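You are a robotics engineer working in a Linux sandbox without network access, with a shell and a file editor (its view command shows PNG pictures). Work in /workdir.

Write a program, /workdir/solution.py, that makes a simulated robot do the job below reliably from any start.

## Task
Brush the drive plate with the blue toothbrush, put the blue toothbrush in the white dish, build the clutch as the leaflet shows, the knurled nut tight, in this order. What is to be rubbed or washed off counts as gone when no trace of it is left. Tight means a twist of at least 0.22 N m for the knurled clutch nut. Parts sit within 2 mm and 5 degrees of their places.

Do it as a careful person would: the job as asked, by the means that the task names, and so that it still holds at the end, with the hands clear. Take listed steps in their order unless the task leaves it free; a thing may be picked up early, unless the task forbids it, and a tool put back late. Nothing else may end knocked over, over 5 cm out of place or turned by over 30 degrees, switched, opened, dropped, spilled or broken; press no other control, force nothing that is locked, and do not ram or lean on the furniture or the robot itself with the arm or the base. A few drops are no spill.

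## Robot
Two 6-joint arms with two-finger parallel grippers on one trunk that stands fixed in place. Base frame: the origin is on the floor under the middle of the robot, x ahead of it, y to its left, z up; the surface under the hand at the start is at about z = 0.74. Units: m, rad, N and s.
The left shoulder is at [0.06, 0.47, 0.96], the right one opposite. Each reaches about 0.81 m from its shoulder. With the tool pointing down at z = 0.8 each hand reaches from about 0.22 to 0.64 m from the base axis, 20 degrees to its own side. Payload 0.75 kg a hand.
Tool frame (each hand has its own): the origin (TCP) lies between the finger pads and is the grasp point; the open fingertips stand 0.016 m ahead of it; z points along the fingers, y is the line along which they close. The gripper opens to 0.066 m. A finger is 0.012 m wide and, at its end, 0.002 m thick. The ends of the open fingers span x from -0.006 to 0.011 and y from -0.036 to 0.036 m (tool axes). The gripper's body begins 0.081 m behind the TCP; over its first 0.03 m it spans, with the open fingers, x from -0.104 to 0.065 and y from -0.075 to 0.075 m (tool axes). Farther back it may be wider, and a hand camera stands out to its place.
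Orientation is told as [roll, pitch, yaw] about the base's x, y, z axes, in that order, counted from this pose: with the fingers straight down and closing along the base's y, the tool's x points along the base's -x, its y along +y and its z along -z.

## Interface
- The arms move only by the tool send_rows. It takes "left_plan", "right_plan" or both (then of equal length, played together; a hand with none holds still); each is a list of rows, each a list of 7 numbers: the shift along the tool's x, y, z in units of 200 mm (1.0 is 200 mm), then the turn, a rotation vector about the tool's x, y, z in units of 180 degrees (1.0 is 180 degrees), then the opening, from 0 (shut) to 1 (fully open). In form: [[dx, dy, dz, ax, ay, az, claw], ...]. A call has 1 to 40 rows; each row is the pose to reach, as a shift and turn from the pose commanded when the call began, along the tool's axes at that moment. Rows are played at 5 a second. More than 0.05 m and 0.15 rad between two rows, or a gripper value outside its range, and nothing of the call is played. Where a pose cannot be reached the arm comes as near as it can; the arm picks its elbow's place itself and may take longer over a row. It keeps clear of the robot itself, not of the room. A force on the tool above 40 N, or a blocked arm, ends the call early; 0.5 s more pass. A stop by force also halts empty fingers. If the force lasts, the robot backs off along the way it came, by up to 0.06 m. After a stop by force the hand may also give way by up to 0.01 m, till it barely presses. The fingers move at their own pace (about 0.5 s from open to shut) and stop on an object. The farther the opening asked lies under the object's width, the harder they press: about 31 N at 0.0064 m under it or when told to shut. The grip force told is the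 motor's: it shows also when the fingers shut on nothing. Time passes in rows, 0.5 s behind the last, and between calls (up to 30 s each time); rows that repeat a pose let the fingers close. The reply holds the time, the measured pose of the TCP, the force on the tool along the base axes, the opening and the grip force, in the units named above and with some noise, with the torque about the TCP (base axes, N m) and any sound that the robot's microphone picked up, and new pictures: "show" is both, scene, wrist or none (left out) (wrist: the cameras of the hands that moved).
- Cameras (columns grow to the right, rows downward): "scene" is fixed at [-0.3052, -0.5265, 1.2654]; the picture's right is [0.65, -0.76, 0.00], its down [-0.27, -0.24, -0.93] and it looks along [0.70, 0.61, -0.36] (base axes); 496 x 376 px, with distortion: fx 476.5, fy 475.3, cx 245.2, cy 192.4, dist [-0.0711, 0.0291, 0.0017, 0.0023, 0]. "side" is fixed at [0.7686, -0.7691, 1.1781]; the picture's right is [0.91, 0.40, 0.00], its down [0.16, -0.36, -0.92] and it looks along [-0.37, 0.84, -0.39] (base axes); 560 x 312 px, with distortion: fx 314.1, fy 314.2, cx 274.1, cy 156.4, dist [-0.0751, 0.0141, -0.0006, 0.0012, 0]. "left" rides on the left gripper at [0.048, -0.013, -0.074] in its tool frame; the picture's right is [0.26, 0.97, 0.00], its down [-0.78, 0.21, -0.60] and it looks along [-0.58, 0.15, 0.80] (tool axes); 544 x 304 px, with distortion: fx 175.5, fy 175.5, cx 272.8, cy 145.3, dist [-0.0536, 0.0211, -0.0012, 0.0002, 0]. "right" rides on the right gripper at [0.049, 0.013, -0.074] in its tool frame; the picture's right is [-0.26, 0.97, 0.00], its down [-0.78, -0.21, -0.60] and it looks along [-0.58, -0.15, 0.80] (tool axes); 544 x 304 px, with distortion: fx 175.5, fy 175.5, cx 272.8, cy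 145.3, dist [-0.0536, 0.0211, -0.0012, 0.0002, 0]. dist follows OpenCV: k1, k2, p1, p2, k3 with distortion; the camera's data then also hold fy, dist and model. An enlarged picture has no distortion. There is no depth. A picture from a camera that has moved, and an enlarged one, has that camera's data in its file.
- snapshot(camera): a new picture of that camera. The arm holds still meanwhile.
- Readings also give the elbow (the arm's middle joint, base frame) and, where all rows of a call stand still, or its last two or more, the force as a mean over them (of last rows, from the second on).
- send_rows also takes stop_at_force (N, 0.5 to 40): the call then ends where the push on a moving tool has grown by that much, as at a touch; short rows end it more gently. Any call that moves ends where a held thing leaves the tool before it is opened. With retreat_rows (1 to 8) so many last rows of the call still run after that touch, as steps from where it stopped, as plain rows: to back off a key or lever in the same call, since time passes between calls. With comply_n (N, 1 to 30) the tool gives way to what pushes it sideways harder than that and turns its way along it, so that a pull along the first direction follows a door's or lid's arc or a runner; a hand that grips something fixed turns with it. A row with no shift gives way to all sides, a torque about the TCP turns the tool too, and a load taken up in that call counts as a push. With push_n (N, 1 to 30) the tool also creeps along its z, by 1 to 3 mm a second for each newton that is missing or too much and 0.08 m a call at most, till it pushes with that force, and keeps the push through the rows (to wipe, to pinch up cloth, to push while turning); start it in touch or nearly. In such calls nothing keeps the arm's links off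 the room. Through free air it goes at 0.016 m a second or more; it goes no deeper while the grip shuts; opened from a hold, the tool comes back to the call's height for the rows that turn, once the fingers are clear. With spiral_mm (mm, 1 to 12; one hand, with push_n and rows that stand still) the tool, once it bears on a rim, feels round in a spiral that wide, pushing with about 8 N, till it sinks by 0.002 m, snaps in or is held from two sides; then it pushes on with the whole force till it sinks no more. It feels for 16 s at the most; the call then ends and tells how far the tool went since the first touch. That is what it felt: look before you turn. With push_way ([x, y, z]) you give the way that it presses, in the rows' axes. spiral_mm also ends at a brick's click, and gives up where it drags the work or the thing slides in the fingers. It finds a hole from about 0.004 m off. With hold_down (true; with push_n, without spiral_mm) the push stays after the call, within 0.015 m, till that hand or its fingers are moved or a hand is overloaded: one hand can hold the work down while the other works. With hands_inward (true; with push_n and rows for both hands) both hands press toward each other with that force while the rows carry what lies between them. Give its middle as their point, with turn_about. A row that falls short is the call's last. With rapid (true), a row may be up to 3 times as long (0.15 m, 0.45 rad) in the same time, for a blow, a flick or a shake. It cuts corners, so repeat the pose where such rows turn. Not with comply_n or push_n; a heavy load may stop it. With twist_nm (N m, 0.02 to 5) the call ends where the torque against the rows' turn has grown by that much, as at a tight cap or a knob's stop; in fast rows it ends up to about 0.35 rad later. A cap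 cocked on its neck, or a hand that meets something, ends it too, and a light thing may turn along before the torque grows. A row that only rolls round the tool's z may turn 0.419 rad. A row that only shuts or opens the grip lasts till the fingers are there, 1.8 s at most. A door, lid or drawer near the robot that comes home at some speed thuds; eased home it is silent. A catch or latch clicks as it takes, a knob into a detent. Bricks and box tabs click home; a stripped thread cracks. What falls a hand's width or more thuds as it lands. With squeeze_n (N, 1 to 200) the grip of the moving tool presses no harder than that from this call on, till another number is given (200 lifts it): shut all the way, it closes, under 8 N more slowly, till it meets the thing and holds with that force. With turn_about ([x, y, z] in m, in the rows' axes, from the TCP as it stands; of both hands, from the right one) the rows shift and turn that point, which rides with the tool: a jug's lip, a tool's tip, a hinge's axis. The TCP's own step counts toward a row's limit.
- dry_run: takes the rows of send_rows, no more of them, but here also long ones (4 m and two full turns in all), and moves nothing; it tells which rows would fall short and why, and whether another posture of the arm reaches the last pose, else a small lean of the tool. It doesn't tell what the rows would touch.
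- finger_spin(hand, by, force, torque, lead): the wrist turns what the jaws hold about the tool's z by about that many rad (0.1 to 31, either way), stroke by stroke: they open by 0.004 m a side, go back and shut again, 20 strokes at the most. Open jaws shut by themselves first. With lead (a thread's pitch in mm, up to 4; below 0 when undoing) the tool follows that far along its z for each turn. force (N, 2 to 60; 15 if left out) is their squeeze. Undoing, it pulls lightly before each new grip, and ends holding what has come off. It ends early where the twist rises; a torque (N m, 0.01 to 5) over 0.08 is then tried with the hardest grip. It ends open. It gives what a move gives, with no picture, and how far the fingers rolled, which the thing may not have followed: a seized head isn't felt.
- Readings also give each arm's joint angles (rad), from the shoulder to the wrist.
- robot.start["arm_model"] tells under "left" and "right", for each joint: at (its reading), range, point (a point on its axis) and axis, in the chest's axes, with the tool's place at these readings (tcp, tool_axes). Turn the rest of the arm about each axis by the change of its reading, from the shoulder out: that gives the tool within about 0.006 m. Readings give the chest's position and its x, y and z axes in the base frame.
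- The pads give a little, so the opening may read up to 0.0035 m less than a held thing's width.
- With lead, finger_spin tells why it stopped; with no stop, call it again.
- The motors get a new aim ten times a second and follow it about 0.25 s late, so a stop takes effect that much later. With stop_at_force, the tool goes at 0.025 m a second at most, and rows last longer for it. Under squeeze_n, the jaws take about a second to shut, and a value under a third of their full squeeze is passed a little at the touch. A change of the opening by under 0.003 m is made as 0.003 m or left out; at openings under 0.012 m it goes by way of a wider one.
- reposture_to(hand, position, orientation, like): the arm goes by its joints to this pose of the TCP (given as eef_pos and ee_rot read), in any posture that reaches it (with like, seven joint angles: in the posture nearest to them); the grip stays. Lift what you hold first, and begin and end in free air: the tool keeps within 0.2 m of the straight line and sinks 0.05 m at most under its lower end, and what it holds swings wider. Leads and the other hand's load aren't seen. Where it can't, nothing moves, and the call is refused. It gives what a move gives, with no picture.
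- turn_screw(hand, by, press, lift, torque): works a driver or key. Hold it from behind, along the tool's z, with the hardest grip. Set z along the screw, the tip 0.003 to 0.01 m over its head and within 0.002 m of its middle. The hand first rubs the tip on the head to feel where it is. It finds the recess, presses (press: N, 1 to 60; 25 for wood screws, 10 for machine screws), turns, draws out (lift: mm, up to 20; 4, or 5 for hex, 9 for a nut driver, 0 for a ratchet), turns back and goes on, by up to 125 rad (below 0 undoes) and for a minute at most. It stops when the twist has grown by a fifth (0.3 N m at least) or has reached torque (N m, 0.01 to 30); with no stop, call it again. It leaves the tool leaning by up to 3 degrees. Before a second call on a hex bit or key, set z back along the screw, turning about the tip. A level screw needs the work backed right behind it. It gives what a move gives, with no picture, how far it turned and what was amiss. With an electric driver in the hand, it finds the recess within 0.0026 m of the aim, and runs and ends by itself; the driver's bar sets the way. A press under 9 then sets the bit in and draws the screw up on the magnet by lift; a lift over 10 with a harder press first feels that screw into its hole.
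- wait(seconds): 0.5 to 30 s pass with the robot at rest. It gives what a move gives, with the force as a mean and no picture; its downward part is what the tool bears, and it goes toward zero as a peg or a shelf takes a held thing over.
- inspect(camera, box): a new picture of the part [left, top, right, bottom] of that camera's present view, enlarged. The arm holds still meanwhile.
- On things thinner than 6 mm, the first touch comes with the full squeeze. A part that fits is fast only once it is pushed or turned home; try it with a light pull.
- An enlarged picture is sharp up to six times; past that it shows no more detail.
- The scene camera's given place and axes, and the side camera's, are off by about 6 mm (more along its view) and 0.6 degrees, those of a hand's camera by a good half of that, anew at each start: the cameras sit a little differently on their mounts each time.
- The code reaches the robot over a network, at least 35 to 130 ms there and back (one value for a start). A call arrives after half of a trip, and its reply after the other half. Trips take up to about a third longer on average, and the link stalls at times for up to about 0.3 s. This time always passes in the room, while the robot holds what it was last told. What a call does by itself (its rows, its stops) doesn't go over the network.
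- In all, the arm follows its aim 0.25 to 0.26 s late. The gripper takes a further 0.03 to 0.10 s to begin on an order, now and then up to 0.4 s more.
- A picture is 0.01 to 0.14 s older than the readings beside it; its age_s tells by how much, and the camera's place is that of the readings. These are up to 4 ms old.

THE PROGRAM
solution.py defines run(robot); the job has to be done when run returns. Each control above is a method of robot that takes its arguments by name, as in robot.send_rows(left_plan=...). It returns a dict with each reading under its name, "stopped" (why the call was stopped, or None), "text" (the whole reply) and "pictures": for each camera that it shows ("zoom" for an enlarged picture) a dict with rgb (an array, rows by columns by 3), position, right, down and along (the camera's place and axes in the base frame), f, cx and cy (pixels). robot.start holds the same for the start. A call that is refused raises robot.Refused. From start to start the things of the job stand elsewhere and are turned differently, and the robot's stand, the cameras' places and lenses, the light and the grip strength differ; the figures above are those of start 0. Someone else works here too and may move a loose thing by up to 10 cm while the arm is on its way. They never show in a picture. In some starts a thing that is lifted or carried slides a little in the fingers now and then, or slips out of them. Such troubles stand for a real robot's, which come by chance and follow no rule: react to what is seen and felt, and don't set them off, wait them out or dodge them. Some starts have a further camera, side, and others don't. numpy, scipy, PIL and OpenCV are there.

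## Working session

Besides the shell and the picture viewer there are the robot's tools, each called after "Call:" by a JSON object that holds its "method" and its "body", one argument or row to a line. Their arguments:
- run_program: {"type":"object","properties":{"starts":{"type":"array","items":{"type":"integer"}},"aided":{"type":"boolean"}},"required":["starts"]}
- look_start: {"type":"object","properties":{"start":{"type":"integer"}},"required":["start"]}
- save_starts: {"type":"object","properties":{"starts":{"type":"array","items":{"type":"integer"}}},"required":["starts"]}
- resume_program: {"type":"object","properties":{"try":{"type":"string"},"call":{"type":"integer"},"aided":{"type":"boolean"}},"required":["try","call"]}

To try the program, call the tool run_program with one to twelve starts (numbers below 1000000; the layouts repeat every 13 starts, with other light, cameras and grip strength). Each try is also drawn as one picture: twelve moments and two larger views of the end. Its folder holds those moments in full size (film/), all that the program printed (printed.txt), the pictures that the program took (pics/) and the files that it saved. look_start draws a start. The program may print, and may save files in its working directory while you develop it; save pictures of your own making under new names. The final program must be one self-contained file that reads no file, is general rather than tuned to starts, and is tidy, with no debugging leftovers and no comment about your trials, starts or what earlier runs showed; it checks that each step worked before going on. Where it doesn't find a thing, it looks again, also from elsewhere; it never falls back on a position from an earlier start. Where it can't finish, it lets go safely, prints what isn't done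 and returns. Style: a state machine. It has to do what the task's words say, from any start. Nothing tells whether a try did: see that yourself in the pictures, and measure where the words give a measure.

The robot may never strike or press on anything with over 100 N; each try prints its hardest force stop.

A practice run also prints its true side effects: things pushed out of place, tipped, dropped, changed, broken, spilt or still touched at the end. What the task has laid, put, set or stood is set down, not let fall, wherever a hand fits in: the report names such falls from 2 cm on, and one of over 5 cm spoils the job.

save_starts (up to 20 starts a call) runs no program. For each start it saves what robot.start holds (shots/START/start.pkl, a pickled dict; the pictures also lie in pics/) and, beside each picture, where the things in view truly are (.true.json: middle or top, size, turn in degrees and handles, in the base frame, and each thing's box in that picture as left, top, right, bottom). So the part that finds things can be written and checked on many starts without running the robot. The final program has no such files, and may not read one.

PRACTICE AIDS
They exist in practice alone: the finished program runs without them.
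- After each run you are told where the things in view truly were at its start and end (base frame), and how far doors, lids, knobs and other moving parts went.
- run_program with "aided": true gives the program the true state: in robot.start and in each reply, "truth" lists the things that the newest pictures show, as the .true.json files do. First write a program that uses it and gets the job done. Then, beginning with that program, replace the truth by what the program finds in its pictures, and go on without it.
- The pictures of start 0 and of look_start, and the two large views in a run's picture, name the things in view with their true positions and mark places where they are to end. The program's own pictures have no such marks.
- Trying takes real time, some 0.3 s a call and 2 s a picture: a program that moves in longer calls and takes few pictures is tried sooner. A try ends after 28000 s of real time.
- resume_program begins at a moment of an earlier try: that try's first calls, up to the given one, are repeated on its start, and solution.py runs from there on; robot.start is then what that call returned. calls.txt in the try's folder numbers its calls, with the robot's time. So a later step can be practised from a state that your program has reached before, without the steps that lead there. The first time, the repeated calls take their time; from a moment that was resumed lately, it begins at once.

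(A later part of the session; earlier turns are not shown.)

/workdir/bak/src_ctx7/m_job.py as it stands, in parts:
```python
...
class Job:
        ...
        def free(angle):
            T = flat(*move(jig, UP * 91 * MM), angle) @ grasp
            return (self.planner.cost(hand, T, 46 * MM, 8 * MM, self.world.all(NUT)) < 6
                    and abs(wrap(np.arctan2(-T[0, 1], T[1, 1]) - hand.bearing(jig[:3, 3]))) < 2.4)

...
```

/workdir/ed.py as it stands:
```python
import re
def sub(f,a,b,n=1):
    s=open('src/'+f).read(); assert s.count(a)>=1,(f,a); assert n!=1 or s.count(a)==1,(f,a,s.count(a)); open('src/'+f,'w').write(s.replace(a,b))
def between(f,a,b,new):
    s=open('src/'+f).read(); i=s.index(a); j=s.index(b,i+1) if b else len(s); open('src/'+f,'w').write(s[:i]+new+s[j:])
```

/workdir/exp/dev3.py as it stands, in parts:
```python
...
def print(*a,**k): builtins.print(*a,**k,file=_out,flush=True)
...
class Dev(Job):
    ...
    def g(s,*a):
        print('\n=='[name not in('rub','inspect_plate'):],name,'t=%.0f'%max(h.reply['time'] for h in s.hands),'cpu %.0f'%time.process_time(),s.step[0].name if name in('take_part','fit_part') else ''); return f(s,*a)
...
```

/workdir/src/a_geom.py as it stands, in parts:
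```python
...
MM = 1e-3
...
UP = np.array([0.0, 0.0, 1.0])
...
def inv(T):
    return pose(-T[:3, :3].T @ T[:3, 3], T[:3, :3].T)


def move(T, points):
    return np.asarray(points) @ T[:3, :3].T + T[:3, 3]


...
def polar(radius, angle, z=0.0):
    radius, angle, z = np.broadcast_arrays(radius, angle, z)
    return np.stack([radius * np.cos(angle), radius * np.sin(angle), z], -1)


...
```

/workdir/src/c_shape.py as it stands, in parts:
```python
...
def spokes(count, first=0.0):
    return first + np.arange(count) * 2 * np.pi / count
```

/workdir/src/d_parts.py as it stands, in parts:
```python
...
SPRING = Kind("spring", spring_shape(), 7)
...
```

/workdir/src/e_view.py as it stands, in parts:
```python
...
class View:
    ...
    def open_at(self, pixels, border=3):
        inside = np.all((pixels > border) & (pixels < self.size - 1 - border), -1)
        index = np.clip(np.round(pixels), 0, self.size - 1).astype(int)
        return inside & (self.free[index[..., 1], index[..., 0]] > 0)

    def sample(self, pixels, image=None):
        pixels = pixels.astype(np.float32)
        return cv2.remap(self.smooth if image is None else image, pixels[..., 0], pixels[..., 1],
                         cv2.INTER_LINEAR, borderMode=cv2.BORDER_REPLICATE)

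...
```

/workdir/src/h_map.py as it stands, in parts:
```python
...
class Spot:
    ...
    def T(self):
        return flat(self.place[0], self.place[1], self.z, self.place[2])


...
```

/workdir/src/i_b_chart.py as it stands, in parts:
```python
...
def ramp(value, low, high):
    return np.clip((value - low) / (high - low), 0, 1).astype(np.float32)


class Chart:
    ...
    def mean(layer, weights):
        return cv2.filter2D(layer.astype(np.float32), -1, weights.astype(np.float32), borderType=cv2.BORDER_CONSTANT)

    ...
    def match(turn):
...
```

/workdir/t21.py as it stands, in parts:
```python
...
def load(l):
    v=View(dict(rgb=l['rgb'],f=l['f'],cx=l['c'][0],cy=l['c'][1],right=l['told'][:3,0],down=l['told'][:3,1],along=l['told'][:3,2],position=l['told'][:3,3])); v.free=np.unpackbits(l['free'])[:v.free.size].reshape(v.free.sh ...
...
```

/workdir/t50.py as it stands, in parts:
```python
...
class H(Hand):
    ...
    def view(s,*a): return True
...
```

View /workdir/v/a.png

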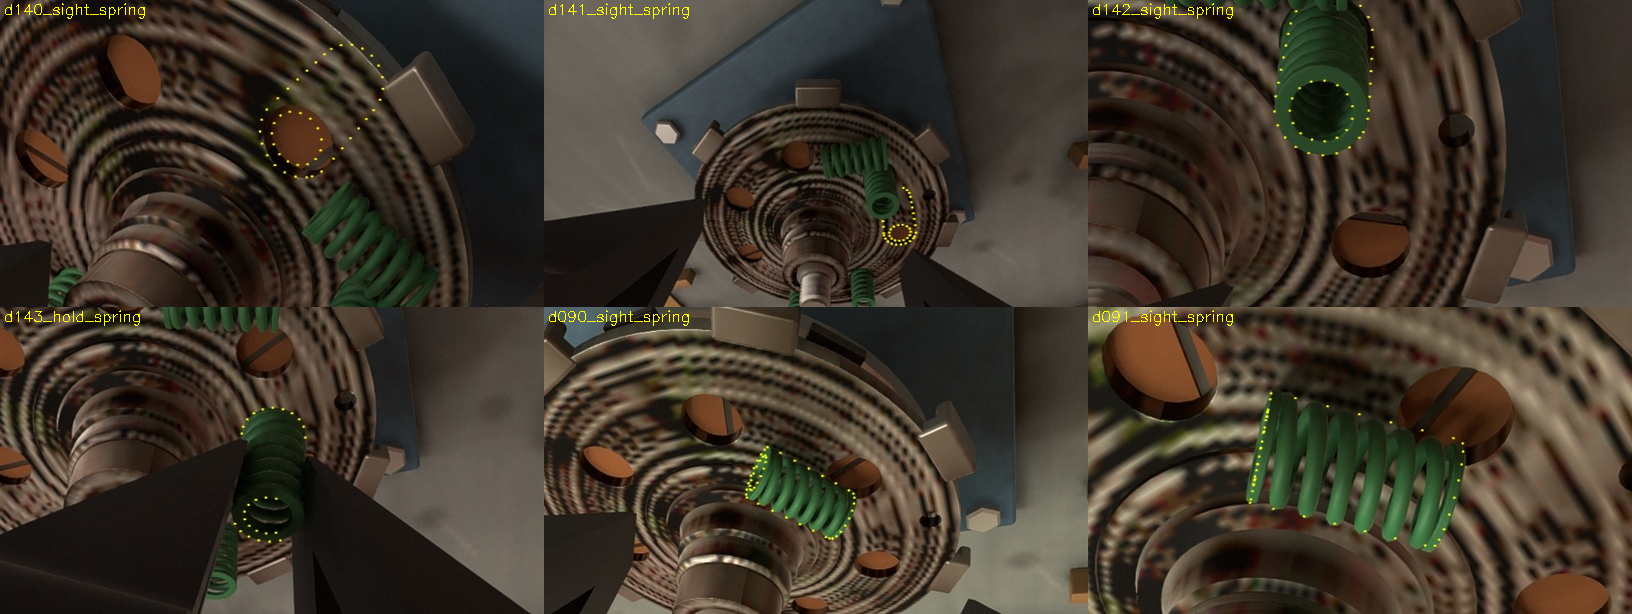

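```bash
cd /workdir && cat > e1.py <<'E'
from ed import *
between('i_b_chart.py','def trace_spring(','''    def match(turn):''','''def greenness(view):
    """How much each pixel has the colour of a spring, from 0 to 1."""
    colour = np.log(cv2.GaussianBlur(view.rgb.astype(np.float32), (0, 0), 1.0) + 6)
    red, green, blue = np.moveaxis(colour, 2, 0)
    return ramp(green - np.maximum(red, blue), 0.1, 0.22) * view.free


def spring_colours(view, T):
    """Whether there is green where a spring at this pose in the camera would show."""
    pixels = view.pixels(move(T, polar(4.8 * MM, spokes(16), np.linspace(4, 22, 4)[:, None] * MM)))
    green = view.sample(pixels, greenness(view))[view.open_at(pixels)]
    return len(green) == 0 or green.mean() > 0.4


def trace_spring(view, camera, T, reach):
    """Fit a fallen spring, whose coils leave no plain outline, to the green within reach of its pose T."""
    middle, back = move(T, UP * SPRING.height / 2), inv(camera)
    scale = view.f / move(back, middle)[2]
    pen = cv2.getStructuringElement(cv2.MORPH_ELLIPSE, (2 * int(2 * MM * scale) + 1,) * 2)
    green = np.where(view.free > 0, cv2.morphologyEx(greenness(view), cv2.MORPH_CLOSE, pen), np.float32(0.3))
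    pixels, half = np.stack(np.meshgrid(*map(np.arange, view.size)), -1), int(20 * MM * scale)

''')
E
cat > t55.py <<'E'
from t50 import *
from t21 import load
import glob
def raw(v,T):
    px=v.pixels(move(T,polar(4.8*MM,spokes(16),np.linspace(4,22,4)[:,None]*MM)))
    c=np.log(cv2.GaussianBlur(v.rgb.astype(np.float32),(0,0),1.)+6); g=c[...,1]-np.maximum(c[...,0],c[...,2]); x=v.sample(px,g)[v.open_at(px)]
    return np.percentile(x,20) if len(x) else np.nan,np.median(g[v.free>0])
D=pickle.load(open('runs/050_start105/log.pkl','rb'))['log']; l=D[91]; v=load(l); print(v.free.mean(),raw(v,l['Ts'][0]))
cv2.imwrite('v/a.png',np.hstack([v.rgb[:,:,::-1],np.dstack([v.free*255]*3)]))
for f in sorted(glob.glob('runs/0[345]*/log.pkl')):
    try: D=pickle.load(open(f,'rb'))['log']
    except Exception: continue
    R=np.array([raw(load(l),l['Ts'][0]) for l in D if l['tag']=='sight_spring' and l.get('by')=='sits' and l['share']>.6])
    if len(R): print(f,len(R),'spring p20 min %.2f'%np.nanmin(R[:,0]),'ground max %.2f min %.2f'%(R[:,1].max(),R[:,1].min()))
E
timeout 200 python3 t55.py
```

```text
1.0 (np.float32(0.24804693), np.float32(-0.1624484))
runs/031_start40/log.pkl 5 spring p20 min 0.33 ground max -0.02 min -0.10
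runs/031_start42/log.pkl 7 spring p20 min -0.12 ground max -0.18 min -0.22
runs/031_start45/log.pkl 7 spring p20 min 0.33 ground max -0.05 min -0.09
runs/032_start53/log.pkl 7 spring p20 min 0.21 ground max -0.08 min -0.16
runs/032_start57/log.pkl 7 spring p20 min 0.39 ground max -0.01 min -0.05
runs/032_start61/log.pkl 7 spring p20 min 0.30 ground max -0.04 min -0.09
runs/033_start54/log.pkl 1 spring p20 min 0.31 ground max -0.07 min -0.07
runs/034_start66/log.pkl 8 spring p20 min -0.15 ground max -0.01 min -0.09
runs/034_start67/log.pkl 7 spring p20 min 0.33 ground max -0.09 min -0.12
runs/034_start77/log.pkl 7 spring p20 min 0.40 ground max -0.01 min -0.04
runs/036_start78/log.pkl 7 spring p20 min 0.26 ground max -0.09 min -0.14
runs/036_start85/log.pkl 7 spring p20 min 0.34 ground max -0.06 min -0.09
runs/036_start88/log.pkl 7 spring p20 min 0.34 ground max -0.07 min -0.10
runs/040_start81/log.pkl 7 spring p20 min 0.29 ground max -0.06 min -0.10
runs/040_start82/log.pkl 7 spring p20 min 0.25 ground max -0.04 min -0.11
runs/040_start84/log.pkl 7 spring p20 min 0.34 ground max -0.02 min -0.07
runs/040_start89/log.pkl 7 spring p20 min 0.38 ground max -0.02 min -0.04
runs/041_start79/log.pkl 8 spring p20 min -0.24 ground max -0.05 min -0.14
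runs/041_start83/log.pkl 7 spring p20 min 0.34 ground max -0.04 min -0.11
runs/041_start86/log.pkl 7 spring p20 min 0.26 ground max -0.11 min -0.15
runs/041_start87/log.pkl 7 spring p20 min 0.30 ground max -0.05 min -0.10
runs/042_start101/log.pkl 2 spring p20 min 0.38 ground max -0.12 min -0.13
runs/042_start91/log.pkl 1 spring p20 min 0.34 ground max -0.11 min -0.11
runs/042_start93/log.pkl 2 spring p20 min 0.38 ground max -0.15 min -0.15
runs/048_start79/log.pkl 7 spring p20 min -0.22 ground max -0.07 min -0.20
runs/048_start81/log.pkl 7 spring p20 min 0.15 ground max -0.10 min -0.15
runs/048_start83/log.pkl 7 spring p20 min 0.34 ground max -0.12 min -0.15
runs/048_start85/log.pkl 7 spring p20 min -0.13 ground max -0.10 min -0.16
runs/050_start104/log.pkl 7 spring p20 min 0.32 ground max -0.06 min -0.14
runs/050_start110/log.pkl 7 spring p20 min 0.28 ground max -0.10 min -0.19
runs/050_start111/log.pkl 6 spring p20 min -0.34 ground max -0.05 min -0.14
runs/050_start112/log.pkl 4 spring p20 min 0.35 ground max -0.04 min -0.15
```

View /workdir/v/a.png

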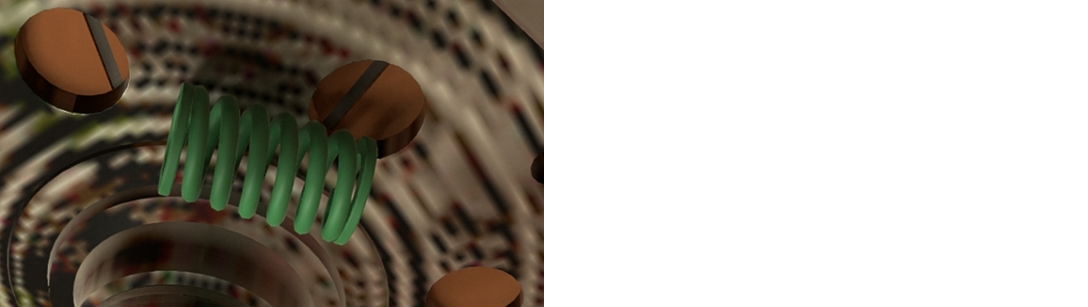

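```bash
cd /workdir && cat e1.py && cat ed.py && cat src/e_view.py
```

```text
from ed import *
between('i_b_chart.py','def trace_spring(','''    def match(turn):''','''def greenness(view):
    """How much each pixel has the colour of a spring, from 0 to 1."""
    colour = np.log(cv2.GaussianBlur(view.rgb.astype(np.float32), (0, 0), 1.0) + 6)
    red, green, blue = np.moveaxis(colour, 2, 0)
    return ramp(green - np.maximum(red, blue), 0.1, 0.22) * view.free


def spring_colours(view, T):
    """Whether there is green where a spring at this pose in the camera would show."""
    pixels = view.pixels(move(T, polar(4.8 * MM, spokes(16), np.linspace(4, 22, 4)[:, None] * MM)))
    green = view.sample(pixels, greenness(view))[view.open_at(pixels)]
    return len(green) == 0 or green.mean() > 0.4


def trace_spring(view, camera, T, reach):
    """Fit a fallen spring, whose coils leave no plain outline, to the green within reach of its pose T."""
    middle, back = move(T, UP * SPRING.height / 2), inv(camera)
    scale = view.f / move(back, middle)[2]
    pen = cv2.getStructuringElement(cv2.MORPH_ELLIPSE, (2 * int(2 * MM * scale) + 1,) * 2)
    green = np.where(view.free > 0, cv2.morphologyEx(greenness(view), cv2.MORPH_CLOSE, pen), np.float32(0.3))
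    pixels, half = np.stack(np.meshgrid(*map(np.arange, view.size)), -1), int(20 * MM * scale)

''')
import re
def sub(f,a,b,n=1):
    s=open('src/'+f).read(); assert s.count(a)>=1,(f,a); assert n!=1 or s.count(a)==1,(f,a,s.count(a)); open('src/'+f,'w').write(s.replace(a,b))
def between(f,a,b,new):
    s=open('src/'+f).read(); i=s.index(a); j=s.index(b,i+1) if b else len(s); open('src/'+f,'w').write(s[:i]+new+s[j:])

# ----------------------------------------------------------------------------- pictures

class View:
    """An enlarged (pinhole) picture. Poses of things are given in its camera's frame."""

    def __init__(self, picture):
        self.rgb = picture["rgb"]
        self.f, self.centre = picture["f"], np.array([picture["cx"], picture["cy"]])
        axes = np.column_stack([picture["right"], picture["down"], picture["along"]])
        self.told = pose(picture["position"], Rotation.from_matrix(axes).as_matrix())
        self.size = np.array(self.rgb.shape[1::-1])
        self.smooth = cv2.GaussianBlur(np.sqrt(self.rgb.astype(np.float32) + 4) * 8, (0, 0), 0.7)
        self.free = np.ones(self.rgb.shape[:2], np.uint8)
        self._slopes = {}

    def pixels(self, points):
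        return self.centre + self.f * points[..., :2] / np.maximum(points[..., 2:], 1e-4)

    def rays(self, pixels):
        pixels = np.asarray(pixels, float)
        return np.concatenate([(pixels - self.centre) / self.f, np.ones_like(pixels[..., :1])], -1)

    def open_at(self, pixels, border=3):
        inside = np.all((pixels > border) & (pixels < self.size - 1 - border), -1)
        index = np.clip(np.round(pixels), 0, self.size - 1).astype(int)
        return inside & (self.free[index[..., 1], index[..., 0]] > 0)

    def sample(self, pixels, image=None):
        pixels = pixels.astype(np.float32)
        return cv2.remap(self.smooth if image is None else image, pixels[..., 0], pixels[..., 1],
                         cv2.INTER_LINEAR, borderMode=cv2.BORDER_REPLICATE)

    def outline(self, shape, T, others=()):
        """The visible edge points of a shape: points, pixels, normals, weights, plain sides."""
        points, tangents, weight, plain = shape.edges(inv(T)[:3, 3])
        points, tangents = move(T, points), tangents @ T[:3, :3].T
        pixels = self.pixels(points)
        along = self.pixels(points + 1e-4 * tangents) - pixels
        seen = np.linalg.norm(along, axis=1) * points[:, 2] / (self.f * 1e-4)
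        weight = weight * self.open_at(pixels) * np.minimum(1, 1.5 * seen) * (points[:, 2] > 0.02)
        for other, place in others:
            back = inv(place)
            weight = weight * ~other.hides(move(back, points), back[:3, 3], 0.4 * MM)
        return points, pixels, unit(along)[:, ::-1] * [-1, 1], weight, plain

    def edges_across(self, pixels, normals, plain, reach):
        """Offsets along the normals at which the picture has an edge, and their strengths."""
        offsets = np.arange(-reach - 6.5, reach + 6.6, 0.5)
        tangents = normals[:, ::-1] * [1, -1]
        line = pixels[:, None] + offsets[:, None] * normals[:, None]
        profile = sum(self.sample(line + side * tangents[:, None]) for side in (-2, -1, 0, 1, 2)) / 5
        slope = np.linalg.norm(profile[:, 3:] - profile[:, :-3], axis=2) / 1.5
        before, here, after = slope[:, 10:-12], slope[:, 11:-11], slope[:, 12:-10]
        peak = (here > before) & (here >= after)
        fine = 0.25 * (before - after) / np.minimum(before - 2 * here + after, -1e-6)
        mean = cv2.blur(slope, (7, 1))
        beside = np.where(plain[:, None] > 0, mean[:, 19:-3], mean[:, 3:-19]) * np.abs(plain[:, None])
        return (offsets[12:-13] + 0.25 + np.clip(fine, -0.3, 0.3),
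                peak * here ** 2 / (here ** 2 + EDGE_SLOPE ** 2 + (5 * beside) ** 2))

    def slopes(self, blur):
        """For each of eight directions, how strongly an edge runs across it near each pixel."""
        if blur not in self._slopes:
            image = cv2.GaussianBlur(self.smooth, (0, 0), 0.7)
            gx, gy = (cv2.Sobel(image, cv2.CV_32F, *d) / 8 for d in ((1, 0), (0, 1)))
            total = np.sum(gx * gx + gy * gy, 2)
            maps = []
            for angle in np.arange(8) * np.pi / 8:
                across = np.sum((gx * np.cos(angle) + gy * np.sin(angle)) ** 2, 2)
                strength = (2 * across - total).clip(0) / (total + EDGE_SLOPE ** 2)
                strength = np.where(self.free > 0, strength, 0.15).astype(np.float32)
                maps.append(cv2.GaussianBlur(strength, (0, 0), blur)
                            - 0.6 * cv2.GaussianBlur(strength, (0, 0), 4 * blur + 4))
            self._slopes[blur] = np.pad(maps, ((0, 0), (BORDER, BORDER), (BORDER, BORDER)))
        return self._slopes[blur]

    def match(self, shape, T, reach, others=(), blur=1.0, step=1):
        """The best score of the shape's outline within reach pixels, and the pose there."""
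        _, pixels, normals, weight, _ = self.outline(shape, T, others)
        use = np.flatnonzero(weight > 0)[::step]
        if len(use) < 6:
            return -1.0, T
        reach, maps, score = min(int(reach), BORDER), self.slopes(blur), 0.0
        bins = np.round(np.arctan2(normals[:, 1], normals[:, 0]) * 8 / np.pi).astype(int) % 8
        for (u, v), k, w in zip(np.round(pixels[use]).astype(int) + BORDER, bins[use], weight[use].tolist()):
            score += w * maps[k, v - reach:v + reach + 1:step, u - reach:u + reach + 1:step]
        v, u = np.unravel_index(np.argmax(score), score.shape)
        middle = np.average(pixels[use], 0, weight[use])
        old, new = unit(self.rays(middle)), unit(self.rays(middle + [u * step - reach, v * step - reach]))
        return float(score[v, u] * step / weight.sum()), pose(axes=rot(np.cross(old, new))) @ T


EDGE_SLOPE = 3.0
BORDER = 160                # the farthest that an outline is sought, in pixels


class Fit:
    """A fitted pose, with the share of the outline found and the information it carries."""

    def __init__(self, T, share, count, information):
        self.T, self.share, self.count, self.information = T, share, count, information


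def refine(shape, T, sights, spread, reach=6.0, anchor=None):
    """Fit the pose T of a shape to its edges in one or more pictures.

    sights: (view, pose of T's frame in that camera, [(hiding shape, pose in T's frame)]).
    spread: how far the pose may lie from the anchor, along and about the shape's own axes.
    """
    anchor = T if anchor is None else anchor
    prior = np.diag(1 / np.square(spread)) if np.ndim(spread) == 1 else np.linalg.inv(spread)
    widths = [w for w in (reach / 2, reach / 3) if w > 1.6] + [1.6, 1.0, 0.7]
    share = count = 0.0
    information = np.zeros((6, 6))
    for width in widths:
        found = []
        for view, frame, others in sights:
            placed = frame @ T
            points, pixels, normals, weight, plain = view.outline(
                shape, placed, [(s, frame @ P) for s, P in others])
            use = weight > 0
            if not use.any():
                continue
            points, normals = points[use], normals[use]
            push = np.c_[normals, -np.sum(normals * points[:, :2], 1) / points[:, 2]]
            push = (push * view.f / points[:, 2:]) @ placed[:3, :3]
            jacobian = np.c_[push, np.cross(move(inv(placed), points), push)]
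            found.append((jacobian, weight[use],
                          *view.edges_across(pixels[use], normals, plain[use], np.ceil(2.5 * width))))
        if not found:
            return Fit(T, 0.0, 0.0, information)
        jacobian, weight, offsets, strength = (np.concatenate(part) for part in zip(*found))
        step, away = np.zeros(6), step_of(inv(anchor) @ T)
        for _ in range(6):
            miss = offsets - (jacobian @ step)[:, None]
            belief = strength * np.exp(-0.5 * (miss / width) ** 2)
            total = belief.sum(1)
            trust = weight * total / (total + 0.15) / (2 * width) ** 2
            target = np.sum(belief * offsets, 1) / (total + 1e-9)
            information = jacobian.T @ (jacobian * trust[:, None])
            step = np.linalg.solve(information + prior, jacobian.T @ (trust * target) - prior @ away)
        T = T @ nudge(step)
        near = np.max(strength * (np.abs(miss) < 1.0), 1) > 0.3
        count = float(weight @ near)
        share = count / weight.sum()
    return Fit(T, share, count, information)


def locate(view, shape, T, spread, others=()):
    """Seek a shape round the pose T, as far as the covariance `spread` allows, and fit it."""
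    doubt = np.sqrt(np.diag(spread))
    reach = min(110, 3 + 3 * doubt[:2].max() * view.f / T[2, 3])
    span = min(3 * doubt[5], shape.period / 2)
    # The outline grows and shrinks with its depth, so it is tried at depths two pixels apart.
    deeper = spread[:3, :3] @ T[2, :3]
    depth = np.sqrt(deeper @ T[2, :3])
    stride = 2 * T[2, 3] ** 2 / (view.f * np.linalg.norm(shape.rows[:, :2], axis=1).mean())
    count = min(4, int(2 * depth / stride))
    starts = [T @ pose(k * stride * deeper / depth ** 2) for k in range(-count, count + 1)]

    def turned(P, span, step):
        turns = np.linspace(-span, span, 1 + 2 * int(np.ceil(span / step - 0.5))) if span > step / 2 else [0.0]
        return [P @ flat(0, 0, 0, turn) for turn in turns]

    def unturned(P):
        return P @ flat(0, 0, 0, -yaw_of(inv(T) @ P))

    def best(poses, reach):
        return max((view.match(shape, P, reach, others, 1.2) for P in poses), key=lambda found: found[0])[1]

    def fitted(P):
        anchor = T @ flat(0, 0, 0, yaw_of(inv(T) @ P) if span > 10 * DEG else 0)
        return refine(shape, P, [(view, np.eye(4), others)], spread, 6, anchor)

    found = best([P for start in starts for P in turned(start, span, max(span / 4, 4 * DEG))], reach)
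    if span <= 10 * DEG:
        return fitted(found)
    fit = fitted(best(turned(unturned(found), span, 2.5 * DEG), 5))
    again = fitted(best(turned(fit.T, min(2 * span, shape.period / 2, 30 * DEG), 1.5 * DEG), 1))
    fit = max(fit, again, key=lambda fit: fit.share)
    twins = [fitted(fit.T @ flat(0, 0, 0, turn)) for turn in shape.twins if abs(wrap(turn)) < span]
    return max([fit] + twins, key=lambda fit: fit.share)
```

```bash
cd /workdir && cat src/k_hand.py
```

```text
# ----------------------------------------------------------------------------- a hand at work

class Mishap(Exception):
    """A step went wrong in a way that a fresh look may mend."""


class Search:
    """Where an opening may be, given the places at which a part has met its rim."""

    GRID = np.stack(np.meshgrid(*[np.arange(-4, 4.01, 0.2)] * 2), -1) * MM

    def __init__(self, window):
        self.window = window
        self.belief = (1 + np.sum(self.GRID ** 2, -1) / MM ** 2) ** -2.0

    def missed(self, place):
        self.belief *= 1 - 0.85 * np.exp(-np.sum((self.GRID - place) ** 2, -1) / self.window ** 2)

    def best(self):
        chance = cv2.GaussianBlur(self.belief, (0, 0), 0.6 * self.window / (0.2 * MM))
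        return np.r_[self.GRID[np.unravel_index(np.argmax(chance), chance.shape)], 0]


PLAIN_SHARE = {PLATE: 0.6, BRUSH: 0.93}       # a fit that finds this much of the outline needs no rival


class Hand(Arm):
    """An arm at work: it looks at things, takes them and sets them down."""

    def __init__(self, robot, name, world):
        super().__init__(robot, name)
        self.world, self.calibration = world, Calibration(self)
        self.held = None            # the thing in the hand
        self.hold = None            # the grip that was chosen for it
        self.grasp = None           # the tool's pose in that thing's frame, as last seen

    # -- travelling

    def bulk(self):
        """Points on the hand and on what it holds, in the tool frame."""
        points = np.r_[finger_points(max(self.width, self.claw * OPENING)), BODY]
        return np.r_[points, move(inv(self.grasp), self.held.kind.points)] if self.held else points

    def travel(self, T):
        """Go to a pose, as low as is safe but over everything on the way."""
        points = self.bulk()
        poses = [self.tool_at(q) for q in [self.goal] + self.sweep(self.joints_for(T))]
        lifts = np.pad([self.world.lift(move(P, points)) for P in poses], 1, "edge")
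        way = [self.raised(P, lifts[k:k + 3].max()) for k, P in enumerate(poses)]
        route = self.line(way[0], 15 * MM) + [self.joints_for(way[0])] * int(lifts[0] > 10 * MM)
        for start, end in zip(way, way[1:]):
            route += self.line(end, 40 * MM, start)
        route += [route[-1]] * int(lifts[-1] > 10 * MM) + self.line(T, 12 * MM, way[-1])
        self.need(self.send(route + route[-1:], learn=length(route[-1] - self.goal)))

    def need(self, arrived):
        """Raise a mishap if a move was cut short or the held thing has gone."""
        if self.held and (self.width < 0.5 * self.hold.width or self.says("left the tool")):
            lost = self.let_go()
            self.world.drop(lost)
            raise Mishap(f"the {lost.kind.name} slipped out of the hand")
        if not arrived:
            raise Mishap(f"the {self.name} arm was stopped")

    def park(self):
        side = np.sign(self.chain.shoulder[1])
        place = self.chain.shoulder + [0.32 if self.held else 0.24, 0.04 * side, -0.02]
        self.travel(pose(place, leaning(0.15 * side, 0)))

    def view_pose(self, point, distance, turn=0.0, lean=0.0):
        """A pose from which the camera sees a point behind the fingers."""
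        home, points = self.bearing(point), self.bulk()
        for farther in (0, 0.03, 0.06):
            for angle in sorted(np.arange(-0.3, 1.1, 0.05), key=lambda angle: abs(angle - lean)):
                R = rot(polar(angle, home - np.pi / 2)) @ leaning(home + turn, 0)
                ray = unit(R @ [-0.3, self.mount[1, 3] * (40 if self.held else -5), 1.0])
                T = pose(point - ray * (distance + farther) - R @ self.mount[:3, 3], R)
                if self.strain(T) < 4 and self.world.clearance(move(T, points)) >= 20 * MM:
                    return T
        return None

    def view(self, point, distance, turn=0.0, lean=0.0):
        """Go where the camera sees a point; False if there is no such place."""
        self.claw = self.claw if self.held else 1.0
        T = self.view_pose(point, distance, turn, lean)
        if T is not None:
            self.travel(T)
        return T is not None

    # -- looking

    def picture(self, points, margin=0.0, of_held=False):
        """A picture enlarged round points in the room, with the fingers and a brush in them struck out."""
        points = (points[:, None] + polar(margin, spokes(4))).reshape(-1, 3)
        view = self.look(move(inv(self.tool @ self.mount), points))
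        mask_fingers(view, self.width, self.mount)
        if self.held and self.held.kind is BRUSH and not of_held:
            mask(view, move(inv(self.grasp @ self.mount), BRUSH.points))
        return view

    def camera(self, view):
        return self.tool_at(view.q) @ self.mount

    def hiders(self, view, thing):
        """What may hide a thing, with its pose in the camera."""
        back = inv(self.camera(view))
        near = [(other.kind.shape, back @ other.T) for other in self.world.things
                if other is not thing and other.kind.shape.solids
                and length(other.middle - thing.middle) < other.kind.radius + thing.kind.radius + 0.02]
        if self.held and self.held is not thing:
            near.append((self.held.kind.shape, inv(self.grasp @ self.mount)))
        return near

    def learn_mount(self, least):
        """Find how the camera sits on the hand, from the fingers at two openings.
        False if less than that share of their outline shows, or the two pictures disagree."""
        T, sights = inv(self.mount), []
        for width in (0.6 * OPENING, OPENING):
            self.grip(width)
            shape = finger_shape(self.width, self.mount)
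            sights.append((self.look(move(T, shape.rows[:, :3]), 0.3), shape))

        def guess(view, shape):
            matches = [view.match(shape, shifted(T, UP * depth), 0.14 * view.f, blur=1.5)
                       for depth in np.arange(-21, 22, 3) * MM]
            return pose(max(matches, key=lambda match: match[0])[1][:3, 3], T[:3, :3])

        fits = max(([refine(shape, start, [(view, np.eye(4), [])], scatter(8 * MM, 0.01), 10, T)
                     for view, shape in sights] for start in [guess(*sight) for sight in sights]),
                   key=lambda fits: fits[0].share + fits[1].share)
        self.note("mount", *sights[0], fits[0])
        self.note("mount", *sights[1], fits[1])
        if min(fit.share for fit in fits) < least or length((fits[0].T - fits[1].T)[:3, 3]) > 1.8 * MM:
            return False
        for fit in fits:
            self.calibration.add_mount(fit)
        return True

    def seek(self, view, thing, doubt, turn):
        """Fit a thing that may be this far off its pose to a picture."""
        if thing.kind is SPRING and thing.lying:
            return trace_spring(view, self.camera(view), thing.T, 3 * doubt)
        spread = self.calibration.doubt(view, thing.T, thing.spot) + thing.spread(doubt, turn)
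        fit = locate(view, thing.kind.shape, inv(self.camera(view)) @ thing.T,
                     spread + scatter(2.5 * MM, DEG) * thing.landmark, self.hiders(view, thing))
        if thing.kind in DISCS and thing.level is None and other_disc(view, thing.kind, fit.T):
            fit.share = 0.0
        return fit

    def credit(self, view, thing, doubt, turn):
        """How much a picture speaks for a thing, and its pose there. A loose fit needs much of the outline in view."""
        fit = self.seek(view, thing, doubt, turn)
        T = self.camera(view) @ fit.T
        if (thing.kind is BRUSH and not brush_colours(view, fit.T, thing.lying)
                or thing.landmark and (tilt_of(T) > 2.5 * DEG or abs(T[2, 3] - thing.level) > 3.5 * MM)):
            return 0.0, T
        return min(fit.share, 1.0 if thing.level else fit.count / (0.4 * len(thing.kind.shape.rows))), T

    def hunt(self, view, kind):
        """The poses, with their credits, in which a wide picture may show a fallen thing.
        The likely directions are found first, and then how the thing would lie in each."""
        camera = self.camera(view)
        for other in self.world.all(kind):
            if not other.fitted:
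                mask(view, move(inv(camera), other.points))

        def matches(rays, reach):
            middles = [(ray, camera[:3, 3] + ray * (TABLE + z - camera[2, 3]) / ray[2])
                       for ray in unit(rays @ camera[:3, :3].T) for z in np.arange(0, 85, 12) * MM]
            found = [view.match(kind.shape, inv(camera) @ T, reach, blur=2.0, step=2) for ray, middle in middles
                     for T, _ in Thing(kind, pose(middle)).postures(0.0, 1.0) if T[:3, 2] @ ray < -0.55]
            return [T for _, T in sorted(found, key=lambda match: -match[0])]

        rays, found = [], []
        for T in matches(view.rays(view.size * [[0.25, 0.35], [0.5, 0.45], [0.75, 0.35]]), 110):
            if len(rays) < 3 and all(length(unit(T[:3, 3]) - ray) > 0.1 for ray in rays):
                rays.append(unit(T[:3, 3]))
        for ray in rays:
            found += sorted((self.credit(view, Thing(kind, camera @ T, None), 8 * MM, np.pi)
                             for T in matches(ray[None], 24)[:4]), key=lambda fit: -fit[0])[:1]
        return found

    def sight(self, thing, doubt, turn, view=None):
        """Look at a thing that may be this far off its pose, and correct the pose.
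        A landmark also improves the calibration. False if the thing is not there."""
        calibration = self.calibration
        view = view or self.picture(thing.points, 3 * doubt + 3 * MM)
        fit = self.seek(view, thing, doubt, turn)
        self.note("sight", view, thing.kind, fit, thing.T)
        if fit.share < 0.5 or fit.count < 20:
            return False
        if thing.landmark:
            if thing.spot not in calibration.spots:
                thing.spot = Spot(self.camera(view) @ fit.T, thing.level)
            calibration.add(view, thing.spot, fit)
            fit = refine(thing.kind.shape, fit.T, [(view, np.eye(4), self.hiders(view, thing))],
                         calibration.doubt(view, thing.spot.T, thing.spot), 2,
                         inv(self.camera(view)) @ thing.spot.T)
        thing.T = self.camera(view) @ fit.T
        if thing.level is not None and not (thing.lying or thing.kind is BRUSH):
            thing.T = flat(*(thing.middle - UP * thing.kind.height / 2), yaw_of(thing.T))
        return True

    def recognise(self, thing, aside=0.0, lean=0.0):
        """Look at a thing from close by, in whichever way it may lie; False if it is not there."""
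        if not self.view(thing.middle, 0.12 + 0.8 * min(thing.kind.radius, 0.1), aside, lean):
            return False
        doubt, enough = (8 * MM, PLAIN_SHARE.get(thing.kind, 0.8)) if thing.level else (14 * MM, 0.9)
        turn = np.pi if thing.kind in LANDMARKS and not thing.known else 8 * DEG
        view, thing.spot = self.picture(thing.points, 3 * doubt + 3 * MM), None
        for other in self.world.all(SPRING) if thing.kind is SPRING else []:
            if other is not thing and other.fitted:
                mask(view, move(inv(self.camera(view)), other.points))
        before, best, needed = (thing.T, thing.level), None, 0.0
        for thing.T, thing.level in [before] + thing.postures(self.bearing(thing.middle)):
            share, _ = self.credit(view, thing, doubt, turn)
            least = 0.7 if thing.level is None else 0.6 if thing.kind is BRUSH else 0.5
            if share > max(needed + 0.07 * (thing.level != before[1]), least):
                best, needed = (thing.T, thing.level), share + 0.05
                if share > enough:
                    break
        thing.T, thing.level = best or before
        if not (self.sight(thing, doubt, turn, view) and best):
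            thing.T, thing.level = before
            return False
        on_table = flat(*thing.T[:2, 3], TABLE, yaw_of(thing.T))
        if thing.level is None and thing.sits_in(on_table):
            thing.T, thing.level = on_table, TABLE
        if thing.kind is SPRING and thing.lying:
            self.world.bed(thing, self.camera(view)[:3, 3])
        if thing.rest and not thing.rest.known and thing.level:
            self.see_rest(view, thing)
        thing.known = True
        return True

    def see_rest(self, view, disc):
        """Find how the rest under a disc is turned."""
        rest, camera = disc.rest, self.camera(view)
        rest.T = flat(*disc.T[:2, 3], disc.T[2, 3] - REST, yaw_of(rest.T))
        fit = locate(view, rest.kind.shape, inv(camera) @ rest.T,
                     scatter(np.array([2, 2, 0.5]) * MM, np.array([0.3, 0.3, 6]) * DEG), self.hiders(view, rest))
        self.note("sight", view, rest.kind, fit, rest.T)
        T = camera @ fit.T if fit.share > 0.5 else rest.T
        rest.T, rest.known = flat(*T[:2, 3], TABLE, yaw_of(T)), True

    def note(self, *what):
        pass

    def calibrate(self, thing, distance):
        """Look at a thing from five sides, to find the errors in the arm's readings."""
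        sides = [(1.1, 0, 0), (1, 1.2, 0.3), (1, -1.2, 0.15), (1, 0, 0.6), (0.9, -0.3, 0.1)]
        seen, doubt, turn = set(), 15 * MM, 5 * DEG
        for k, (scale, aside, lean) in enumerate(sides + sides[:2]):
            if (k % 5 not in seen and self.view(thing.middle, distance * scale, aside, lean)
                    and self.sight(thing, doubt, turn)):
                seen, doubt, turn = seen | {k % 5}, 2 * MM, DEG
        return len(seen) >= 4

    def check_hold(self, loose):
        """See how the thing lies in the hand; `loose` widens the search for it."""
        kind, G = self.held.kind, self.grasp
        self.held.T = self.tool @ inv(G)
        view = self.picture(self.held.points, 5 * MM * loose + 3 * MM, of_held=True)
        pads = carry(flat(*move(G, TIP), np.arctan2(-G[0, 1], G[1, 1])))
        turns = np.array([0.4, 1.5, 0.3] if kind is BRUSH else [0.4, 1, 1 if kind in DISCS else 2]) * DEG
        spread = pads @ scatter(np.array([1, 0.3, 0.5]) * MM, turns) @ pads.T
        fit, wide = (locate(view, kind.shape, inv(G @ self.mount), spread * scale ** 2, self.hiders(view, self.held))
                     for scale in (loose, 6))
        self.note("hold", view, kind, fit, self.held.T, wide)
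        if wide.share > max(fit.share + 0.07, 0.55):
            fit = wide
        if fit.share > 0.42 and fit.count > 12:
            self.grasp = inv(self.mount @ fit.T)

    # -- taking and setting down

    def reach(self, thing, grip, rise):
        """Bring the open fingers down from a height into place for a grip on a thing."""
        self.claw = grip.opening / OPENING
        self.travel(shifted(thing.T @ grip.T, UP * rise))
        if not self.sight(thing, 2 * MM, 1.5 * DEG):
            thing.level = None if thing.kind in DISCS else thing.level
            raise Mishap(f"the {thing.kind.name} is not where it was")
        T = thing.T @ grip.T
        self.need(self.poise(shifted(T, UP * 5 * MM), within=1.0 * MM))
        for _ in range(5):
            self.need(self.stroke(shifted(T, -UP * 1.2 * MM * grip.flush), 9 * MM, not grip.flush))
            miss = self.miss(T)
            self.note("take", miss)
            if length(miss[:2]) < 1.5 * MM and (grip.flush or abs(miss[2]) < grip.slack):
                break

    def take(self, thing, grip):
        """Come down on a thing, close on it and lift it."""
        self.reach(thing, grip, thing.kind.height + 14 * MM)
        self.grip(0, 6, squeeze_n=200)
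        G = inv(thing.T) @ self.tool
        self.note("closed", self.miss(thing.T @ grip.T))
        if not -4 * MM < self.width - grip.width < 2.5 * MM:
            self.release(grip.opening, 30 * MM)
            raise Mishap(f"the fingers missed the {thing.kind.name}")
        self.held, self.hold = thing, grip
        self.grasp = G @ pose((0, (inv(G) @ grip.T)[1, 3], 0))
        self.world.things.remove(thing)
        self.burden(thing.kind.weight)
        T = thing.T @ grip.T
        if (way := self.world.way_out(thing)) is not None:
            self.need(self.slide(T := shifted(T, way), 4 * MM))
        self.need(self.slide(self.raised(T, 35 * MM), 6 * MM))
        self.check_hold(2.5)

    def let_go(self):
        """Give the held thing back to the world, where the hand last had it."""
        thing, self.held = self.held, None
        thing.T, thing.spot, thing.rest, thing.level = self.tool @ inv(self.grasp), None, None, None
        self.world.things.append(thing)
        self.burden(-thing.kind.weight)
        return thing

    def release(self, opening, rise):
        """Open the fingers and draw the hand straight up."""
        if self.held:
            self.let_go()
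        self.ease()
        self.grip(opening)
        self.slide(self.raised(self.tool, rise), 6 * MM)

    def held_miss(self, T):
        """By what the held thing is off from a pose."""
        return (self.tool @ inv(self.grasp))[:3, 3] - T[:3, 3]

    def enter(self, gate, depth, window):
        """Peck the held part that deep past a rim that it meets at the pose `gate`; False if it will not go."""
        search, bias = Search(window), np.zeros(3)
        for _ in range(12):
            aim = search.best()
            self.need(self.stroke(shifted(gate, aim + bias - UP * (depth + 2.7 * MM)) @ self.grasp, depth + 8 * MM))
            miss = self.held_miss(gate)
            self.note("peck", miss, aim, bias)
            if miss[2] < -depth:
                return True
            search.missed(miss[:2])
            bias[:2] = np.clip(bias + 0.5 * (aim - miss), -1.5 * MM, 1.5 * MM)[:2]
        return False

    def settle(self, T, pushes=(3.5 * MM, 5.5 * MM)):
        """Lower the held part to a pose until it bears; the height by which it stays short."""
        self.need(self.slide(shifted(T, -UP * 1.5 * MM) @ self.grasp, 3 * MM))
        for beyond in pushes:
            if self.held_miss(T)[2] > 1.5 * MM:
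                self.need(self.slide(shifted(T, -UP * beyond) @ self.grasp, 3 * MM))
        self.note("settle", self.held_miss(T))
        return self.held_miss(T)[2]

    def set_down(self, place):
        """Stand the held thing in a place and let go of it."""
        thing = self.held
        self.travel(shifted(place, UP * 20 * MM) @ self.grasp)
        self.check_hold(1.5)
        upright = place[2, 2] > 0.7
        low = max(0.0, -move(self.grasp, finger_points(self.width))[:, 2].min()) if upright else 0.0
        self.need(self.poise(shifted(place, UP * (low + 5 * MM)) @ self.grasp, within=1.5 * MM))
        self.need(self.stroke(shifted(place, UP * (low - 0.7 * MM)) @ self.grasp, 8 * MM))
        self.note("set", self.held_miss(place))
        self.release(self.width + 10 * MM, 40 * MM)
        turn = yaw_of(thing.T) - yaw_of(place) if upright else 0.0
        thing.T = flat(*thing.T[:2, 3], place[2, 3], turn) @ pose(axes=place[:3, :3])
        thing.level = None if upright and tilt_of(place) > DEG else TABLE
```

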